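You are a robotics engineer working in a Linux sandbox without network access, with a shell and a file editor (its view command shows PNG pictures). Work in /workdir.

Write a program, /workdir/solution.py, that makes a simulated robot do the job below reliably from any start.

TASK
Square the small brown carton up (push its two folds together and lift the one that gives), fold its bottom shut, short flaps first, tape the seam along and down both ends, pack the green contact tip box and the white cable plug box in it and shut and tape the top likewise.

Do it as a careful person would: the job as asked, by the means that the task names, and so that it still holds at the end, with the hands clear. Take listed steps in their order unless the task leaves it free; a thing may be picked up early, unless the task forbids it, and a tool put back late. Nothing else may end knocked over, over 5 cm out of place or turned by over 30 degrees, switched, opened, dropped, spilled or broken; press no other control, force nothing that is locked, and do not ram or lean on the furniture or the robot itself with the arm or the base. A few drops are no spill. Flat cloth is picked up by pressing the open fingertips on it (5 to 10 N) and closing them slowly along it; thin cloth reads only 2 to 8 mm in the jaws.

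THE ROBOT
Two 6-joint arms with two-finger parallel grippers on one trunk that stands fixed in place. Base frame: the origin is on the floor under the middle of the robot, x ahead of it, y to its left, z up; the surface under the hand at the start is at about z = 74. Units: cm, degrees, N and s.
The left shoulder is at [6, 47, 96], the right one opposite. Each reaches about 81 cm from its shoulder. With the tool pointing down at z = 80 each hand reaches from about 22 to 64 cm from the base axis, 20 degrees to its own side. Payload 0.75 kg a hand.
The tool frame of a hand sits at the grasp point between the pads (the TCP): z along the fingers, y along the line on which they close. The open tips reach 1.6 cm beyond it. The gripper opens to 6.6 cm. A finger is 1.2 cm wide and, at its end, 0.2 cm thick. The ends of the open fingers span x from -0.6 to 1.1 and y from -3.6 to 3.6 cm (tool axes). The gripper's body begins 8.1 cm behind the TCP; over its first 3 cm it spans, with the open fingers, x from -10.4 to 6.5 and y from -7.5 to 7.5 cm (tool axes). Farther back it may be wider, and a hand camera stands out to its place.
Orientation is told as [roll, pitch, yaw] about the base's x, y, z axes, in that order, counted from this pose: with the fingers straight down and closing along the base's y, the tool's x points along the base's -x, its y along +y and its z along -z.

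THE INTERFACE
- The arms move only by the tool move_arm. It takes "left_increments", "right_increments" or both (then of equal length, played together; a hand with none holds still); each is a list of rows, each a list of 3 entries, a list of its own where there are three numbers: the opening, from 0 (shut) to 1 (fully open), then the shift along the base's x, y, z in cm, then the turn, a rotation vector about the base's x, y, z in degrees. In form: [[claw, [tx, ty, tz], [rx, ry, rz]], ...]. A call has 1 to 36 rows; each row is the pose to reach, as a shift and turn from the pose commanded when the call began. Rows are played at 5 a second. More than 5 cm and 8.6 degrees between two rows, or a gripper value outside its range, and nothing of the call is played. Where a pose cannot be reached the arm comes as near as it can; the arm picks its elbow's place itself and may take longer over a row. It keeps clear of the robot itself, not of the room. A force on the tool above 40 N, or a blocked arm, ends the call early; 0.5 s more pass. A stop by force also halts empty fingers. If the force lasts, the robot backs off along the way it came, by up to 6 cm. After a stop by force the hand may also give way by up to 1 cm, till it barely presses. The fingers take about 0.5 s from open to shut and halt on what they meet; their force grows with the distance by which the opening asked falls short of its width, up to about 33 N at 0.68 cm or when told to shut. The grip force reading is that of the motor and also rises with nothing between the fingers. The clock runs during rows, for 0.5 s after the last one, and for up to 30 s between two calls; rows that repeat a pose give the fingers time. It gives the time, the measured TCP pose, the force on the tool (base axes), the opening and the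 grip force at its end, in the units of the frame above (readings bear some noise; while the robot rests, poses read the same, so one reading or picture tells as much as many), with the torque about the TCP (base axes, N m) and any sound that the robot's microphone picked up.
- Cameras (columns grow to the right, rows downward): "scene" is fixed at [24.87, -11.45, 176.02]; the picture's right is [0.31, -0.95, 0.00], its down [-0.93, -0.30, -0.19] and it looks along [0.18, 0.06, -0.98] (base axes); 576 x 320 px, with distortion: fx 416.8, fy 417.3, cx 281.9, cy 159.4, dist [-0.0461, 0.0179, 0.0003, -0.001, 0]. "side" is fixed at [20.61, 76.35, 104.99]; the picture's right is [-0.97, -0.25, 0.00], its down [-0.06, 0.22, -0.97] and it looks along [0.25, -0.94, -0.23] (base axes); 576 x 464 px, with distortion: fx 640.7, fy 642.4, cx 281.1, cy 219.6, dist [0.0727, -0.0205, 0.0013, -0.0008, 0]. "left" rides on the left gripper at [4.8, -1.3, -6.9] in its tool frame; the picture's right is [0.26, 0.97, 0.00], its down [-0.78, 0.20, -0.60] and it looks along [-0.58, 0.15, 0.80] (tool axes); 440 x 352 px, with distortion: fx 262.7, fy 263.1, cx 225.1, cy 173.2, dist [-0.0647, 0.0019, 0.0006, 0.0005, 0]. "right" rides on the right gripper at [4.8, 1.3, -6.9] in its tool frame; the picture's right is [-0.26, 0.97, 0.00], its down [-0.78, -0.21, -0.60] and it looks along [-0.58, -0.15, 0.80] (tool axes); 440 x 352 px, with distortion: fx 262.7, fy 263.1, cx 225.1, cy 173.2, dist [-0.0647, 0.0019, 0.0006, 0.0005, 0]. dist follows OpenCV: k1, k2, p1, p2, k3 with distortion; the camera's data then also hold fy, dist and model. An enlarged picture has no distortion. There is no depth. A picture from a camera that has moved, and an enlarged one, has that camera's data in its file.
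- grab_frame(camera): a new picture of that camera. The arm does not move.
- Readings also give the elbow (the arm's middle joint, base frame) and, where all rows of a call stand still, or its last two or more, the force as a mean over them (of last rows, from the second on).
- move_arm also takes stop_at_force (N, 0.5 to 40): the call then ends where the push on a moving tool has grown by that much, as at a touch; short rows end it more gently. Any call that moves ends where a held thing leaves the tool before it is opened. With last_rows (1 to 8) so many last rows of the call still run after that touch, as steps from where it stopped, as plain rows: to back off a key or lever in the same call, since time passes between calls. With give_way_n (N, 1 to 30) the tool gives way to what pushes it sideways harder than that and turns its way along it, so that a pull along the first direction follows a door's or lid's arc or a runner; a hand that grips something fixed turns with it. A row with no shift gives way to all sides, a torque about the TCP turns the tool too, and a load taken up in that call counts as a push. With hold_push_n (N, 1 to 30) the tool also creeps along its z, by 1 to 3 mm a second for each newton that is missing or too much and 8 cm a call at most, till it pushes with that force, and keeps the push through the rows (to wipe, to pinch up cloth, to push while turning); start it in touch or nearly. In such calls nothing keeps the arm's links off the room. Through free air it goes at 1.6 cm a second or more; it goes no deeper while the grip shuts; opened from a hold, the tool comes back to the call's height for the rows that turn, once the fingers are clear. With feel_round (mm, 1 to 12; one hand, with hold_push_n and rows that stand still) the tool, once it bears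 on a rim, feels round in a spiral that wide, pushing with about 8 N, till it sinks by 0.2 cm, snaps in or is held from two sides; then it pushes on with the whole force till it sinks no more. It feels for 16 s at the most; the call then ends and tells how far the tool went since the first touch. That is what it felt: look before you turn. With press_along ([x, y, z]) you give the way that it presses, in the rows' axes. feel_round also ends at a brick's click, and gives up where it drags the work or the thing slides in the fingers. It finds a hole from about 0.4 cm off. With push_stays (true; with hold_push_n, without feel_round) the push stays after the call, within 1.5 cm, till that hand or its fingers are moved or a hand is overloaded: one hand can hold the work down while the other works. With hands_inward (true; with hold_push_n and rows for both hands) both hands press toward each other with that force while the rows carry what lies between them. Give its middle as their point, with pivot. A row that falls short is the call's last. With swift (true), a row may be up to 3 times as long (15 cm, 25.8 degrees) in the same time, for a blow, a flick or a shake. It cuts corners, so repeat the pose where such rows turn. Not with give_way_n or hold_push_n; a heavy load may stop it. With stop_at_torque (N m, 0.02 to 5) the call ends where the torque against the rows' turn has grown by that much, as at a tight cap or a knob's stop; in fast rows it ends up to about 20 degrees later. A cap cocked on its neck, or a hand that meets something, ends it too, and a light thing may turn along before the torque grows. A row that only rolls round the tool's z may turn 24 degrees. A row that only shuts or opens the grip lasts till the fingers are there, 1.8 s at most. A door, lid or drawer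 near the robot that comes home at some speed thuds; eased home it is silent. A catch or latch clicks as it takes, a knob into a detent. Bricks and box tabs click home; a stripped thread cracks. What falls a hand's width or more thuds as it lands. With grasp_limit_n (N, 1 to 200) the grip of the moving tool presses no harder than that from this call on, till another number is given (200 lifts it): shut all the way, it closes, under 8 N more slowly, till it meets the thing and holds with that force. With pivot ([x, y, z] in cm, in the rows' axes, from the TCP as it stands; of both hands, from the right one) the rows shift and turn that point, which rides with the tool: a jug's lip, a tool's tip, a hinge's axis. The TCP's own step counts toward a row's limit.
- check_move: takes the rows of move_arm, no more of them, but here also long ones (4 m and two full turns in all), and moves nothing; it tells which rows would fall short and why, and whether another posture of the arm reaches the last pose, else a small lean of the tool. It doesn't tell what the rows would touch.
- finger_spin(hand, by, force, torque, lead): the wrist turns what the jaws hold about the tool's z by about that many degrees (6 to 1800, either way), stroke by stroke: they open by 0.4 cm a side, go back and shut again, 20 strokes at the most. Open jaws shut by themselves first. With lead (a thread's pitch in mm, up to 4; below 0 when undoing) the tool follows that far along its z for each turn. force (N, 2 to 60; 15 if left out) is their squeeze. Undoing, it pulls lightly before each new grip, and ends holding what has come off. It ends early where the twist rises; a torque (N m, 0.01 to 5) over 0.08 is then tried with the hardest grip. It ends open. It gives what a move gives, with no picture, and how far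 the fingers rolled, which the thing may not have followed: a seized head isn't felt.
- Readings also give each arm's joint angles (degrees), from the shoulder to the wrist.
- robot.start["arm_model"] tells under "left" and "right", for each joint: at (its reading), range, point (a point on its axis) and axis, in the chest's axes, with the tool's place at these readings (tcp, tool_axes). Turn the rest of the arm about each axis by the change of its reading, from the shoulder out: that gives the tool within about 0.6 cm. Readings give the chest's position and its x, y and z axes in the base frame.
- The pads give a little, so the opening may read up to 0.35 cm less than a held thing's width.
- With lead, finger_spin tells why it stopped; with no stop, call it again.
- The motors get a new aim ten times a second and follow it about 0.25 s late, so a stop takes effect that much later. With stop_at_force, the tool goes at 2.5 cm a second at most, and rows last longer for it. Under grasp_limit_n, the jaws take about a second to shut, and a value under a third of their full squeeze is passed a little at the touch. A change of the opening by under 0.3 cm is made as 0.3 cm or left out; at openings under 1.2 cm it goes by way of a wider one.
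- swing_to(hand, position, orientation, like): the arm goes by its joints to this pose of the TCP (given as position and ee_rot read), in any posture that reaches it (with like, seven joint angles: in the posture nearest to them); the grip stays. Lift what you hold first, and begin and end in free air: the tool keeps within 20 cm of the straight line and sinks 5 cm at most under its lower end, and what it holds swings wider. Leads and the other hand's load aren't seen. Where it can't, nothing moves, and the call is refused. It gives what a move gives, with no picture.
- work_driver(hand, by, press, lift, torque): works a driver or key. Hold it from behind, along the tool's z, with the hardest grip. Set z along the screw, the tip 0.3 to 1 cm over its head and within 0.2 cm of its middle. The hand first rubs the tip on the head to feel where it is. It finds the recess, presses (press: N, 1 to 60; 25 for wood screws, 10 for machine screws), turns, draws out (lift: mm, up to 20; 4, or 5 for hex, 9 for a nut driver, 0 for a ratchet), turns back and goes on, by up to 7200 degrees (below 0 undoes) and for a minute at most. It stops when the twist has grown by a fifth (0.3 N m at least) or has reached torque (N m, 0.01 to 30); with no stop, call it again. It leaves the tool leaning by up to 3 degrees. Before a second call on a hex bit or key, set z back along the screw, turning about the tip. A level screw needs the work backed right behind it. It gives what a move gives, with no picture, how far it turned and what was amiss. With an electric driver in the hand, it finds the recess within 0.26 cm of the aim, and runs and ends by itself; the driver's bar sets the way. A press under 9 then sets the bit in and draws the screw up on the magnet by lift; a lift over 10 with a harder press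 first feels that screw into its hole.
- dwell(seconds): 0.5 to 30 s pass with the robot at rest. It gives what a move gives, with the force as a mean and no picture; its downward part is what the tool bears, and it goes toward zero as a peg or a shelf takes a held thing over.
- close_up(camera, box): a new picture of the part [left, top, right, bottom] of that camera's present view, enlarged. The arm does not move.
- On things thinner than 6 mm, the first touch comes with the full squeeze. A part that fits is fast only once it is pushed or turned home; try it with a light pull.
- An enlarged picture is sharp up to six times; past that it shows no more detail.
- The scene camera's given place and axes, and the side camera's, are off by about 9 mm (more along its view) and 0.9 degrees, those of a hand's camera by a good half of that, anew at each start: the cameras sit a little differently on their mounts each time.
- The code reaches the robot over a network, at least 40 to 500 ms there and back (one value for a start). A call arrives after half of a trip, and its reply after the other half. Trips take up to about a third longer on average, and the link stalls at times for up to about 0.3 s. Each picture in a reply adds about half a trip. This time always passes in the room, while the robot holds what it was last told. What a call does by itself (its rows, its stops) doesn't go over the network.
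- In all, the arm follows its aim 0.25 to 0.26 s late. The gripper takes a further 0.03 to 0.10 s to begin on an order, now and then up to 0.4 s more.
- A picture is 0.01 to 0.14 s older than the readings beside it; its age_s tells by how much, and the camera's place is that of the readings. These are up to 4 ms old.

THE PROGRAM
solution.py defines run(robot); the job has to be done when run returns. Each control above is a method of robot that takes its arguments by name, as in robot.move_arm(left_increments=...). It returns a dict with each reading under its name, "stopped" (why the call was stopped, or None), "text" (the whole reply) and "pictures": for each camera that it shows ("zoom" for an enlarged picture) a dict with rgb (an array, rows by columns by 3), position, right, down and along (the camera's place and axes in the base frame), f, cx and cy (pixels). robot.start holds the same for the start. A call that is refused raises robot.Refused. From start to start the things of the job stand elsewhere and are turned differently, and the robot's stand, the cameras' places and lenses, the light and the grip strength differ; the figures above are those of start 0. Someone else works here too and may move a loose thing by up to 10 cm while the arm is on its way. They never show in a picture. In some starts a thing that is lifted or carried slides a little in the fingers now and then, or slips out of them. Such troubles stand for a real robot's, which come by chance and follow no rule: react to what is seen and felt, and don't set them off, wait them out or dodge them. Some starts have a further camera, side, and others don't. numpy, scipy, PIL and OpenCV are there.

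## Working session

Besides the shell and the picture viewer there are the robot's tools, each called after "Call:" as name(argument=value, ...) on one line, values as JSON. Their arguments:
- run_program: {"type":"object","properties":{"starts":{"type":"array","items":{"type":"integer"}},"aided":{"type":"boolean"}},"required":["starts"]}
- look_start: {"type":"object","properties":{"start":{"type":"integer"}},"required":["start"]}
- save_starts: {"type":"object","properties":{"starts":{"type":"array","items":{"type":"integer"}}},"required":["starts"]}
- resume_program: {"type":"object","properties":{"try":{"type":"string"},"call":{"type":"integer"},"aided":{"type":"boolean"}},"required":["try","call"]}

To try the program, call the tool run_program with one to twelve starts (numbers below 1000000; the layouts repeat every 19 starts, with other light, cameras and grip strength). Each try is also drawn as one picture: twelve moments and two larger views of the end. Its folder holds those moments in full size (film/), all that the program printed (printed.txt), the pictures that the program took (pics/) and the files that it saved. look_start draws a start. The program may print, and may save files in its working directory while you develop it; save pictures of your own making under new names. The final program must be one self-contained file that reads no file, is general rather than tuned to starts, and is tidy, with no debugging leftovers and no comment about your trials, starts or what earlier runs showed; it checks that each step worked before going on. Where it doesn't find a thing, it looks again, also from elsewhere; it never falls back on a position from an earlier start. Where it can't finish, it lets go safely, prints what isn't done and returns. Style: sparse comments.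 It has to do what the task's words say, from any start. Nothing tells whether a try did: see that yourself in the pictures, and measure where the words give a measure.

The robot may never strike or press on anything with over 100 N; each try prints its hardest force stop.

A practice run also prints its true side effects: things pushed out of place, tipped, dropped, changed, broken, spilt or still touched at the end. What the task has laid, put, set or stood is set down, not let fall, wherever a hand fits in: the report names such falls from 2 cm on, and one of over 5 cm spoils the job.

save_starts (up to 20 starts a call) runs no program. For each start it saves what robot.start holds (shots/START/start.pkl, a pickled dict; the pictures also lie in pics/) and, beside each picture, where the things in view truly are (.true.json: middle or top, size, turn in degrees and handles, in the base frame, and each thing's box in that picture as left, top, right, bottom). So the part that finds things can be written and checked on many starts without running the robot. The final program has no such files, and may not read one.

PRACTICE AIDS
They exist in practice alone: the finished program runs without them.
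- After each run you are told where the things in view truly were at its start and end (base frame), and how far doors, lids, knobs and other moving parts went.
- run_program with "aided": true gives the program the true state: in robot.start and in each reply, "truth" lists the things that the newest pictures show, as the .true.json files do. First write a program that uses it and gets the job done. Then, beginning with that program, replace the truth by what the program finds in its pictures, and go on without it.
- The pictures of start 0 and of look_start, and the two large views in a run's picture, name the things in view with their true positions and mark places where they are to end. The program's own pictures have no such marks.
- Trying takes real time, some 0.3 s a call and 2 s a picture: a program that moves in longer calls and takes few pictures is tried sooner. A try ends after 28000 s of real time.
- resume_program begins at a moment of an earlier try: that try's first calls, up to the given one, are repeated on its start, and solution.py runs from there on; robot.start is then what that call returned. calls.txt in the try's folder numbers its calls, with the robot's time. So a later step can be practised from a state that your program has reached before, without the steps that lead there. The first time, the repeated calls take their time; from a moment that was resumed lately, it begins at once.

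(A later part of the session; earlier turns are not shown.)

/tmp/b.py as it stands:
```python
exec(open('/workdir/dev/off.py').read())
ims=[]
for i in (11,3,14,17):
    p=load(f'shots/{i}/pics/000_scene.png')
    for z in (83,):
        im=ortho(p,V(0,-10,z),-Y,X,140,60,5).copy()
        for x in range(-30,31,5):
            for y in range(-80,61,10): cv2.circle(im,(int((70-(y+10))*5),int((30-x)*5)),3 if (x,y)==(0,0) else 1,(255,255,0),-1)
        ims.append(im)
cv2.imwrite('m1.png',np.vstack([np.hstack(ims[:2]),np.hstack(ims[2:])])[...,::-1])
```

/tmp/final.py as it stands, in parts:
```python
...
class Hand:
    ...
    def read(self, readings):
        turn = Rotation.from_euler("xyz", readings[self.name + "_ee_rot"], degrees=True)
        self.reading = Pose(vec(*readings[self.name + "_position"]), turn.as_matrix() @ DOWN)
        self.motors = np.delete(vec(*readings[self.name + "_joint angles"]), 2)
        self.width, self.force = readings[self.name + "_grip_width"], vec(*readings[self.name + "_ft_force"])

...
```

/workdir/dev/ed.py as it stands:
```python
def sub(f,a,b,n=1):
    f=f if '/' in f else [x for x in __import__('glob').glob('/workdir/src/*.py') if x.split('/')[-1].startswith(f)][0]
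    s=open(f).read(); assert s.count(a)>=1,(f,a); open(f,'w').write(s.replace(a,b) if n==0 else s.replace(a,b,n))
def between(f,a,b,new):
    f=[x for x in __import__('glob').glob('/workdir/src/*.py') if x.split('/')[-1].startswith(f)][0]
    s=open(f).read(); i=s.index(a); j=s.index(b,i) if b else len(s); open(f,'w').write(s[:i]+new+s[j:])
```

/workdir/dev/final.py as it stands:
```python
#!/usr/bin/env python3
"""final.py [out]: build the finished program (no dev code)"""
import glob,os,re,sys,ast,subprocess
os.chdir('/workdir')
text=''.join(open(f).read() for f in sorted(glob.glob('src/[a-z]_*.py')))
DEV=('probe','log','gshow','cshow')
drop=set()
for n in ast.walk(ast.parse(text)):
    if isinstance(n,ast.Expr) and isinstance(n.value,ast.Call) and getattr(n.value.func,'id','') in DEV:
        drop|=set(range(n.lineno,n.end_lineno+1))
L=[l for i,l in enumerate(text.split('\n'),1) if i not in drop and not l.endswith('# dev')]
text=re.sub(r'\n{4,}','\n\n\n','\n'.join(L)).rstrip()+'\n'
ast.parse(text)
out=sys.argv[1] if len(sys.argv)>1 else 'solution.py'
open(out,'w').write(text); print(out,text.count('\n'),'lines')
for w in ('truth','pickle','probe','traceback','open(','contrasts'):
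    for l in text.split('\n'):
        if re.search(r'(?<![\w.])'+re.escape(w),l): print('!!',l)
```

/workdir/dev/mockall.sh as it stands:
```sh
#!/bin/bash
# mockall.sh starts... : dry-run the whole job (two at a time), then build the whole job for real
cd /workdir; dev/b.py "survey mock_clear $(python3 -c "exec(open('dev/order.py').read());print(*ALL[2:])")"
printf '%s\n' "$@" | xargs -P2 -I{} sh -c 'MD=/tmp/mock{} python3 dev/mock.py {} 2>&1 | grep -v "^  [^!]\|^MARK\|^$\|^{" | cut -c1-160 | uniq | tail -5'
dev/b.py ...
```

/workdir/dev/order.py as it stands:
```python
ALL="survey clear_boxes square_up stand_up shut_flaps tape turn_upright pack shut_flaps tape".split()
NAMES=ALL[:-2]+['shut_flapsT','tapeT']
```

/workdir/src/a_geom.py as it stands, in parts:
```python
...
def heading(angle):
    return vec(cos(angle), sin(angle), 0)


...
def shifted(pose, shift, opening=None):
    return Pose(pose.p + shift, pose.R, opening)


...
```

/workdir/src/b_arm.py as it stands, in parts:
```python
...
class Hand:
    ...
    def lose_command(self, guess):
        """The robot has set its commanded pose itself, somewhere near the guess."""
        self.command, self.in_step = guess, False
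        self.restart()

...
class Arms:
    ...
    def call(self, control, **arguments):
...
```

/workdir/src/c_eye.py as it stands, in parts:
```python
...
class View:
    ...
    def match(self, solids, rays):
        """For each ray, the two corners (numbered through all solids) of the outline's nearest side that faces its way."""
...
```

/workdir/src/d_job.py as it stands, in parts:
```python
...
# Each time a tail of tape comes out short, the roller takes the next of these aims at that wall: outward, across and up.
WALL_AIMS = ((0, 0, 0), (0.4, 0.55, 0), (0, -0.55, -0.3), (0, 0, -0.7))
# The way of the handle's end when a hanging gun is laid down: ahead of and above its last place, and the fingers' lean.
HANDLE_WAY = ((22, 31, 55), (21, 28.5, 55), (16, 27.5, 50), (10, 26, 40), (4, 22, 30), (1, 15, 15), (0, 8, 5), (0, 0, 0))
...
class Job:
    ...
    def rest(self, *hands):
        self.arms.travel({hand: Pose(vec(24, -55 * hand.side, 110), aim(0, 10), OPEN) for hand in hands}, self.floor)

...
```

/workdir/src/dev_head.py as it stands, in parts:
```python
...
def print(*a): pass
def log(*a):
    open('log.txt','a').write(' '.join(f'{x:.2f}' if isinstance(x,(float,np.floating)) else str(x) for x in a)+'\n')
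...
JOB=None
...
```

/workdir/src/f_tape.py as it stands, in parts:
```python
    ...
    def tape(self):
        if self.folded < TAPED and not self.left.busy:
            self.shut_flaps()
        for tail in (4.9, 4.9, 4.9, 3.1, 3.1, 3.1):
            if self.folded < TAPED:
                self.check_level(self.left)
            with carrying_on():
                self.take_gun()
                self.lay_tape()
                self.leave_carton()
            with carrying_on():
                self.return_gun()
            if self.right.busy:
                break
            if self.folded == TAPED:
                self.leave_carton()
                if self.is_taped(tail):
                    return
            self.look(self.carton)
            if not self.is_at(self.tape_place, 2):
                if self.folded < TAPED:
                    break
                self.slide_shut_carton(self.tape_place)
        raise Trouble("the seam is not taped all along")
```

```bash
cd /workdir; sed -n '335,349p' runs/117_start808143/calls.txt | tr '\n' ';'; cat > /tmp/extra.py <<'EOF'
def fix(resync=0,bias=0.0):
    j=JOB; j.short_tails={'left':0,'right':0}; j.gun_home=None; j.gun_taken=False; j.vain_searches=0
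    if resync:
        j.arms.call('dwell',seconds=0.5)
        for h in (j.left,j.right): h.lose_command(h.reading)
        j.rest(j.left,j.right)
    if bias:
        old=Job.roller_at
        def ra(self,step,off=0.0):
            p=old(self,step,off)
            return shifted(p,bias*heading(self.places[self.carton][2]+90)) if step[0]<-13 else p
        Job.roller_at=ra
EOF
dev/b.py 'fix(1) tape@118/808143:one_pass' 'fix(0,0.7) tape@118/568285:shut_flaps'
```

```text
335 708.2 s grab_frame;336 708.8 s close_up;337 717.1 s move_arm;338 719.9 s move_arm;339 720.1 s grab_frame;340 721.2 s move_arm;341 723.0 s move_arm;342 724.9 s move_arm;343 725.1 s close_up;344 730.8 s move_arm;345 732.6 s move_arm;346 733.7 s move_arm;347 734.8 s move_arm;348 735.8 s move_arm;349 735.9 s close_up;resume 118_start808143 408
resume 118_start568285 318
```

Call:
resume_program(try="117_start808143", call=334, aided=true)

```text
start 808143: the program ran to its end; ended at 1098 s after 226 calls; force stops 0; side effects: none; picture: runs/119_start808143/film.png
truly, at the start (base frame, cm): small brown carton middle [33.8, -22.6, 74.2], turned -85.0 degrees; green contact tip box middle [30.8, 4.5, 75.7], turned -165.0 degrees; small brown carton inside top [29.3, -23.0, 82.8], turned -85.0 degrees; white cable plug box middle [47.7, 4.1, 76.2], turned -125.0 degrees; small brown carton back wall middle [35.2, -39.5, 75.2], turned to 178.0 degrees (shut 90.0, open 0.0); small brown carton back top flap middle [44.5, -38.8, 75.2], turned to 0.0 degrees (shut 90.0, open 0.0); small brown carton right wall middle [35.4, -43.1, 74.5], turned to 2.0 degrees (shut 90.0, open 0.0); small brown carton right top flap middle [44.4, -42.3, 74.5], turned to -0.0 degrees (shut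 90.0, open 0.0); small brown carton back bottom flap middle [25.8, -40.3, 75.2], turned to 0.0 degrees (shut 90.0, open 0.0); small brown carton front top flap middle [43.1, -21.8, 74.2], turned to 0.0 degrees (shut 90.0, open 0.0); small brown carton left wall middle [33.5, -19.1, 74.9], turned to 2.0 degrees (shut 90.0, open 0.0); small brown carton left top flap middle [42.4, -18.4, 74.9], turned to 0.0 degrees (shut 90.0, open 0.0); small brown carton right bottom flap middle [26.5, -43.8, 74.5], turned to -0.0 degrees (shut 90.0, open 0.0); small brown carton front bottom flap middle [24.4, -23.4, 74.2], turned to 0.0 degrees (shut 90.0, open 0.0); small brown carton left bottom flap middle [24.5, -19.8, 74.9], turned to 0.0 degrees (shut 90.0, open 0.0); red tape gun middle [41.1, -66.6, 76.9], turned -6.0 degrees
truly, at the end (base frame, cm): small brown carton middle [45.3, -10.2, 87.6], turned 132.0 degrees; green contact tip box middle [53.9, 15.7, 75.7], turned 120.0 degrees; small brown carton inside top [38.8, -16.0, 92.1], turned 132.0 degrees; white cable plug box middle [27.5, 15.6, 76.2], turned -124.0 degrees; red tape gun middle [42.2, -67.4, 76.9], turned -5.0 degrees; small brown carton back wall middle [32.2, -21.6, 87.6], turned to 90.9 degrees (shut 90.0, open 0.0); small brown carton back bottom flap middle [35.4, -18.7, 92.8], turned to 89.4 degrees (shut 90.0, open 0.0); small brown carton left bottom flap middle [44.0, -21.7, 92.3], turned to 90.0 degrees (shut 90.0, open 0.0); small brown carton left wall middle [46.8, -25.0, 87.6], turned to 89.1 degrees (shut 90.0, open 0.0); folded orange t-shirt middle [46.0, 36.6, 76.9], turned -89.0 degrees
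truly, parts that move: small brown carton back wall turns from 90 (shut) to 0 (open) degrees: 178 at the start, 45 to 178 on the way, 90.9 at the end; small brown carton back top flap turns from 90 (shut) to 0 (open) degrees: 0 at the start, -1.1 to 6.4 on the way, 1.9 at the end; small brown carton right wall turns from 90 (shut) to 0 (open) degrees: 2 at the start, 2 to 135 on the way, 89.1 at the end; small brown carton right top flap turns from 90 (shut) to 0 (open) degrees: -0 at the start, -0 to -0 on the way, 0 at the end; small brown carton back bottom flap turns from 90 (shut) to 0 (open) degrees: 0 at the start, -2.6 to 90.3 on the way, 89.4 at the end; small brown carton front top flap turns from 90 (shut) to 0 (open) degrees: 0 at the start, -3.2 to 2.5 on the way, -1.1 at the end; small brown carton left wall turns from 90 (shut) to 0 (open) degrees: 2 at the start, 2 to 135 on the way, 89.1 at the end; small brown carton left top flap turns from 90 (shut) to 0 (open) degrees: 0 at the start, 0 to 0 on the way, -0 at the end
```

Call:
resume_program(try="118_start568285", call=318, aided=true)

```text
start 568285: the program ran to its end; ended at 812 s after 162 calls; force stops 0; side effects: none; picture: runs/120_start568285/film.png
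truly, at the start (base frame, cm): small brown carton middle [49.6, -18.6, 74.2], turned -81.0 degrees; green contact tip box middle [44.0, 16.5, 75.7], turned -127.0 degrees; small brown carton inside top [45.2, -19.3, 82.8], turned -81.0 degrees; white cable plug box middle [58.8, 11.3, 76.2], turned 82.0 degrees; small brown carton left bottom flap middle [40.1, -16.5, 74.9], turned to 0.0 degrees (shut 90.0, open 0.0); small brown carton front bottom flap middle [40.3, -20.1, 74.2], turned to 0.0 degrees (shut 90.0, open 0.0); small brown carton left wall middle [49.0, -15.1, 74.9], turned to 2.0 degrees (shut 90.0, open 0.0); small brown carton back bottom flap middle [43.0, -36.8, 75.2], turned to 0.0 degrees (shut 90.0, open 0.0); small brown carton right bottom flap middle [44.0, -40.2, 74.5], turned to -0.0 degrees (shut 90.0, open 0.0); small brown carton left top flap middle [57.9, -13.7, 74.9], turned to 0.0 degrees (shut 90.0, open 0.0); small brown carton back wall middle [52.3, -35.3, 75.2], turned to 178.0 degrees (shut 90.0, open 0.0); small brown carton front top flap middle [58.8, -17.1, 74.2], turned to 0.0 degrees (shut 90.0, open 0.0); small brown carton right wall middle [52.8, -38.8, 74.5], turned to 2.0 degrees (shut 90.0, open 0.0); folded orange t-shirt middle [56.0, 41.6, 76.9], turned -89.0 degrees
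truly, at the end (base frame, cm): small brown carton middle [49.2, -9.4, 87.6], turned 132.0 degrees; green contact tip box middle [39.5, 21.8, 75.7], turned -126.0 degrees; small brown carton inside top [42.7, -15.2, 92.1], turned 132.0 degrees; white cable plug box middle [55.6, 15.0, 76.2], turned 105.0 degrees; small brown carton back wall middle [35.9, -20.6, 87.6], turned to 92.1 degrees (shut 90.0, open 0.0); small brown carton back bottom flap middle [39.1, -17.7, 92.7], turned to 90.1 degrees (shut 90.0, open 0.0); red tape gun middle [51.4, -62.2, 76.9], turned 18.0 degrees
truly, parts that move: small brown carton left bottom flap turns from 90 (shut) to 0 (open) degrees: 0 at the start, 0 to 118.6 on the way, 90 at the end; small brown carton front bottom flap turns from 90 (shut) to 0 (open) degrees: 0 at the start, -0.5 to 90.3 on the way, 90.3 at the end; small brown carton left wall turns from 90 (shut) to 0 (open) degrees: 2 at the start, 2 to 135 on the way, 87.9 at the end; small brown carton back bottom flap turns from 90 (shut) to 0 (open) degrees: 0 at the start, -2.7 to 90.3 on the way, 90.1 at the end; small brown carton right bottom flap turns from 90 (shut) to 0 (open) degrees: -0 at the start, -0 to 116.1 on the way, 90 at the end; small brown carton left top flap turns from 90 (shut) to 0 (open) degrees: 0 at the start, 0 to 0 on the way, 0 at the end; small brown carton back wall turns from 90 (shut) to 0 (open) degrees: 178 at the start, 45 to 178 on the way, 92.1 at the end; small brown carton front top flap turns from 90 (shut) to 0 (open) degrees: 0 at the start, -0.9 to 1.9 on the way, 0.9 at the end
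```

```bash
cd /workdir; for r in 119_start808143 120_start568285; do echo == $r; python3 - $r <<'EOF'
import re,sys
snd=''
for l in open(f'runs/{sys.argv[1]}/log.txt'):
    l=l.replace('np.float64','')
    if l.startswith('  >>'): snd+='R'*l.count('rip')+'S'*l.count('snap'); continue
    m=re.match(r'\s+(\d+) \((.*?)\) roller \[(.*?)\] dev \[(.*?)\] e \[(.*?)\] w ([\d.]+) c \[(.*?)\]',l)
    if m:
        t=[float(x) for x in re.findall(r'-?[\d.]+',m[2])[:3]]
        if t[0]<-13: print(' ',m[1],t,'r',m[3],'dev',m[4],'w',m[6],'c',m[7],snd)
        snd=''
    elif re.match(r'\s+(tape \(|RETRY|hold|tilt)|FAILED|MARK',l): print(l.rstrip()[:120])
EOF
done; ls runs/119_*/pics | grep left; ls runs/120_*/pics | grep left
```

```text
== 119_start808143
MARK fix1 413
  tilt (-30, 65, 0) 25
  hold [ 3.85 -1.85  0.19 -0.26] [0.18 0.32 0.05 0.04] 0.96
  hold [ 3.8  -0.78  0.28 -0.28] [0.16 0.2  0.05 0.04] 0.93
  tilt (-30, 65, 0) 25
  479 [-14.3, -0.3] r -13.2  -0.4   1.  dev -0.  2.  0. w 2.20 c  38.8 -15.6 133.  
  482 [-14.3, 9.0] r -13.2  -0.5   1.  dev -0.  2.  3. w 2.23 c  39.2 -16.  134.  
  484 [-13.5, -0.3, 0.0] r -13.1  -0.6   1.1 dev -1.  2.  4. w 2.27 c  40.4 -16.9 136.  
  486 [-13.5, -0.3, 0.9] r -13.   -0.5   1.3 dev -2.  0.  4. w 2.27 c  41.  -17.6 138.  
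  488 [-13.5, -0.3, 1.5] r -12.9  -0.6   1.4 dev -2. -1.  5. w 2.27 c  41.3 -18.1 139.  
  RETRY the roller has left the seam tape>lay_tape>roll
  tape ((-0.01), (0.49), np.int64(24))
  tilt (-30, 65, 0) 24.55
  hold [ 9.28 -1.86 -0.3  -0.26] [0.14 0.34 0.06 0.03] 0.93
  hold [ 9.26 -0.29 -0.17 -0.27] [0.13 0.2  0.07 0.03] 0.88
  tilt (-30, 65, 0) 21.43
  595 [-14.3, -0.3] r -13.9   0.1  -0.6 dev -0.  9. -1. w 2.18 c  38.2 -15.5 130.  
  598 [-14.3, 9.0] r -13.8   0.1  -0.6 dev -0.  8. -1. w 2.20 c  38.2 -15.5 130.  
  600 [-13.5, -0.3, 0.0] r -13.7  -0.6  -2.7 dev  3.  5. -8. w 2.38 c  38.2 -15.5 130.  R
  602 [-13.5, -1.9, 0.5] r -13.7  -1.   -4.3 dev  4.  4. -9. w 2.39 c  38.2 -15.5 130.  R
  604 [-13.5, -3.5, 0.8] r -13.8  -1.   -6.  dev   5.   3. -10. w 2.43 c  38.2 -15.5 130.  
  606 [-13.5, -3.5, 1.1] r -13.8  -1.2  -6.  dev  5.  2. -9. w 2.43 c  38.6 -15.8 131.  
  608 [-13.5, -3.5, 1.5] r -13.9  -1.   -6.1 dev   6.   2. -10. w 2.45 c  38.8 -15.9 132.  
  610 [-19.0, 5.0] r -20.2   1.    3.6 dev -0. 10. -6. w 2.29 c  38.8 -15.9 132.  S
  tape ((0.48), (0.49), np.int64(22))
  tape ((0.42), (0.43), np.int64(7))
MARK tape 634
== 120_start568285
MARK fix007 319
  tilt (-30, 65, 0) 17.17
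  hold [ 0.19 -0.15 -0.87  0.61] [1.03 0.87 0.52 0.2 ] 0.67
  hold [ 0.19 -0.15 -0.87  0.61] [1.03 0.87 0.52 0.2 ] 0.67
  tilt (-30, 65, 0) 25
  387 [-14.3, -0.3] r -15.    1.6   0.3 dev -1.  4.  0. w 2.18 c  42.5 -15.  132.  
  389 [-14.3, 9.0] r -14.8   1.7  -0.2 dev -0.  4.  0. w 2.18 c  42.5 -15.  132.  
  391 [-13.5, -0.3, 0.0] r -13.9   1.7  -0.8 dev  0.  4. -2. w 2.20 c  42.5 -15.  132.  
  393 [-13.5, -0.3, 0.6] r -13.8   1.6  -0.9 dev  0.  3. -3. w 2.22 c  42.5 -15.  132.  R
  395 [-13.5, -1.9, 0.7] r -13.7   1.6  -2.  dev  1.  3. -3. w 2.24 c  42.5 -15.  132.  R
  397 [-13.5, -3.5, 0.9] r -13.7   1.3  -4.  dev  1.  2. -3. w 2.25 c  42.5 -15.  132.  R
  399 [-19.0, 5.0] r -19.8   1.7   5.1 dev -0.  4. -3. w 2.22 c  42.5 -15.  132.  S
  RETRY a thing slipped out of the fingers return_gun>put_gun_back>_travel2>travel>move>_play2>play
  tape ((0.53), (0.54), np.int64(12))
  tape ((0.44), (0.45), np.int64(5))
MARK tape 480
481_left.json
481_left.png
488_left.json
488_left.png
603_left.json
603_left.png
517_left.json
517_left.png
```

```bash
cd /workdir; cat > /tmp/e4.py <<'EOF'
exec(open('dev/ed.py').read())
sub('d_','''WALL_AIMS = ((0, 0, 0), (0.4, 0.55, 0), (0, -0.55, -0.3), (0, 0, -0.7))
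''','''WALL_AIMS = ((0, 0, 0), (0.6, 0.4, 0), (0.3, -0.4, -0.4), (0, 0, -0.7))
# How far down each end the tape has to be seen, pass by pass.
LEAST_TAILS = (4.9, 4.9, 4.9, 3.1, 3.1, 3.1)
''')
sub('f_','for tail in (4.9, 4.9, 4.9, 3.1, 3.1, 3.1):','for tail in LEAST_TAILS:')
EOF
python3 /tmp/e4.py; rm /tmp/extra.py; dev/mockall.sh 0 3; dev/final.py; python3 dev/unused.py; diff dev/final_117.py solution.py; cp solution.py dev/final_121.py; python3 -c "
import random,glob
used={int(d.split('start')[1]) for d in glob.glob('runs/*_start*') if d.split('start')[1].isdigit()}
r=random.SystemRandom(); out=[]
while len(out)<12:
    n=r.randrange(1000,1000000)
    if n not in used and n%19 not in [o%19 for o in out] and (len(out)>=7 or n%19 in (1,7,8,9,10,12,14)): out.append(n)
print(out,[n%19 for n in out])"
```

```text
== 0 rows 4444
== 3 rows 4355
solution.py 2165 lines
unused ['_', 'run']
undefined ['refusal', 'trouble']
longest [128, 128, 127, 127, 127, 127, 127, 127]
894a895,898
> # Each time a tail of tape comes out short, the roller takes the next of these aims at that wall: outward, across and up.
> WALL_AIMS = ((0, 0, 0), (0.6, 0.4, 0), (0.3, -0.4, -0.4), (0, 0, -0.7))
> # How far down each end the tape has to be seen, pass by pass.
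> LEAST_TAILS = (4.9, 4.9, 4.9, 3.1, 3.1, 3.1)
928,929c932,934
<         self.gun, self.gun_home, self.handle_width, self.vain_searches = GUN, None, 0, 0
<         self.gun_hold, self.gun_slant = GUN_HOLD, (0, 65, 0)
---
>         self.gun, self.gun_home, self.gun_taken, self.vain_searches = GUN, None, False, 0
>         self.gun_hold, self.gun_slant, self.handle_width = GUN_HOLD, (0, 65, 0), 0
>         self.short_tails = {"left": 0, "right": 0}
1180,1182c1185,1189
<             top, axis = on_table(self.places[box], box.size[2]), heading(self.places[box][2])
<             shift = 6 * heading(bearing(hand.shoulder - top))
<             return top + np.sign(axis @ shift) * (box.size[0] / 2 - 2) * axis, [self.places[box] + shift]
---
>             """Pressed near its leading end it follows straight, and near its trailing side it does not roll over."""
>             top, turn = on_table(self.places[box], box.size[2]), rot(Z, self.places[box][2])
>             way = heading(bearing(hand.shoulder - top))
>             along, across, _ = way @ turn
>             return top + turn @ vec(np.sign(along) * (box.size[0] / 2 - 2), -across, 0), [self.places[box] + 6 * way]
1776a1784
>             self.gun_taken = True
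1786c1794
<         if self.gun_home is None:
---
>         if self.gun_home is None or not (self.gun_taken or self.gun_is_home()):
1787a1796
>         self.gun_taken = True
1813,1814c1822,1823
<             if self.gun_home is None or self.gun_is_home():
<                 self.gun_home = None
---
>             if not self.gun_taken or self.gun_is_home():
>                 self.gun_taken = False
1829c1838,1842
<         roller = self.on_rim(along, creep, up + sag) - (off * unit(self.roller_push(step)) if any(step[3:]) else 0)
---
>         misses = self.short_tails["right" if along > 0 else "left"] if abs(along) > 13 else 0
>         out, aside, higher = WALL_AIMS[misses % len(WALL_AIMS)]
>         roller = self.on_rim(along + np.sign(along) * out, creep + aside, up + sag + higher)
>         if any(step[3:]):
>             roller -= off * unit(self.roller_push(step))
1981a1995
>                 self.short_tails[hand.name] += int(end[0] > 0.1)
1996,1997c2010
<         passes = 0
<         for _ in range(TRIES):
---
>         for tail in LEAST_TAILS:
2003d2015
<                 passes += 1
2011c2023
<                 if self.is_taped(4.9 if passes < 2 else 3.1):
---
>                 if self.is_taped(tail):
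[463468, 149576, 121519, 398003, 474342, 990520, 755772, 169059, 385858, 497514, 297733, 893697] [1, 8, 14, 10, 7, 12, 9, 16, 6, 18, 3, 13]
```

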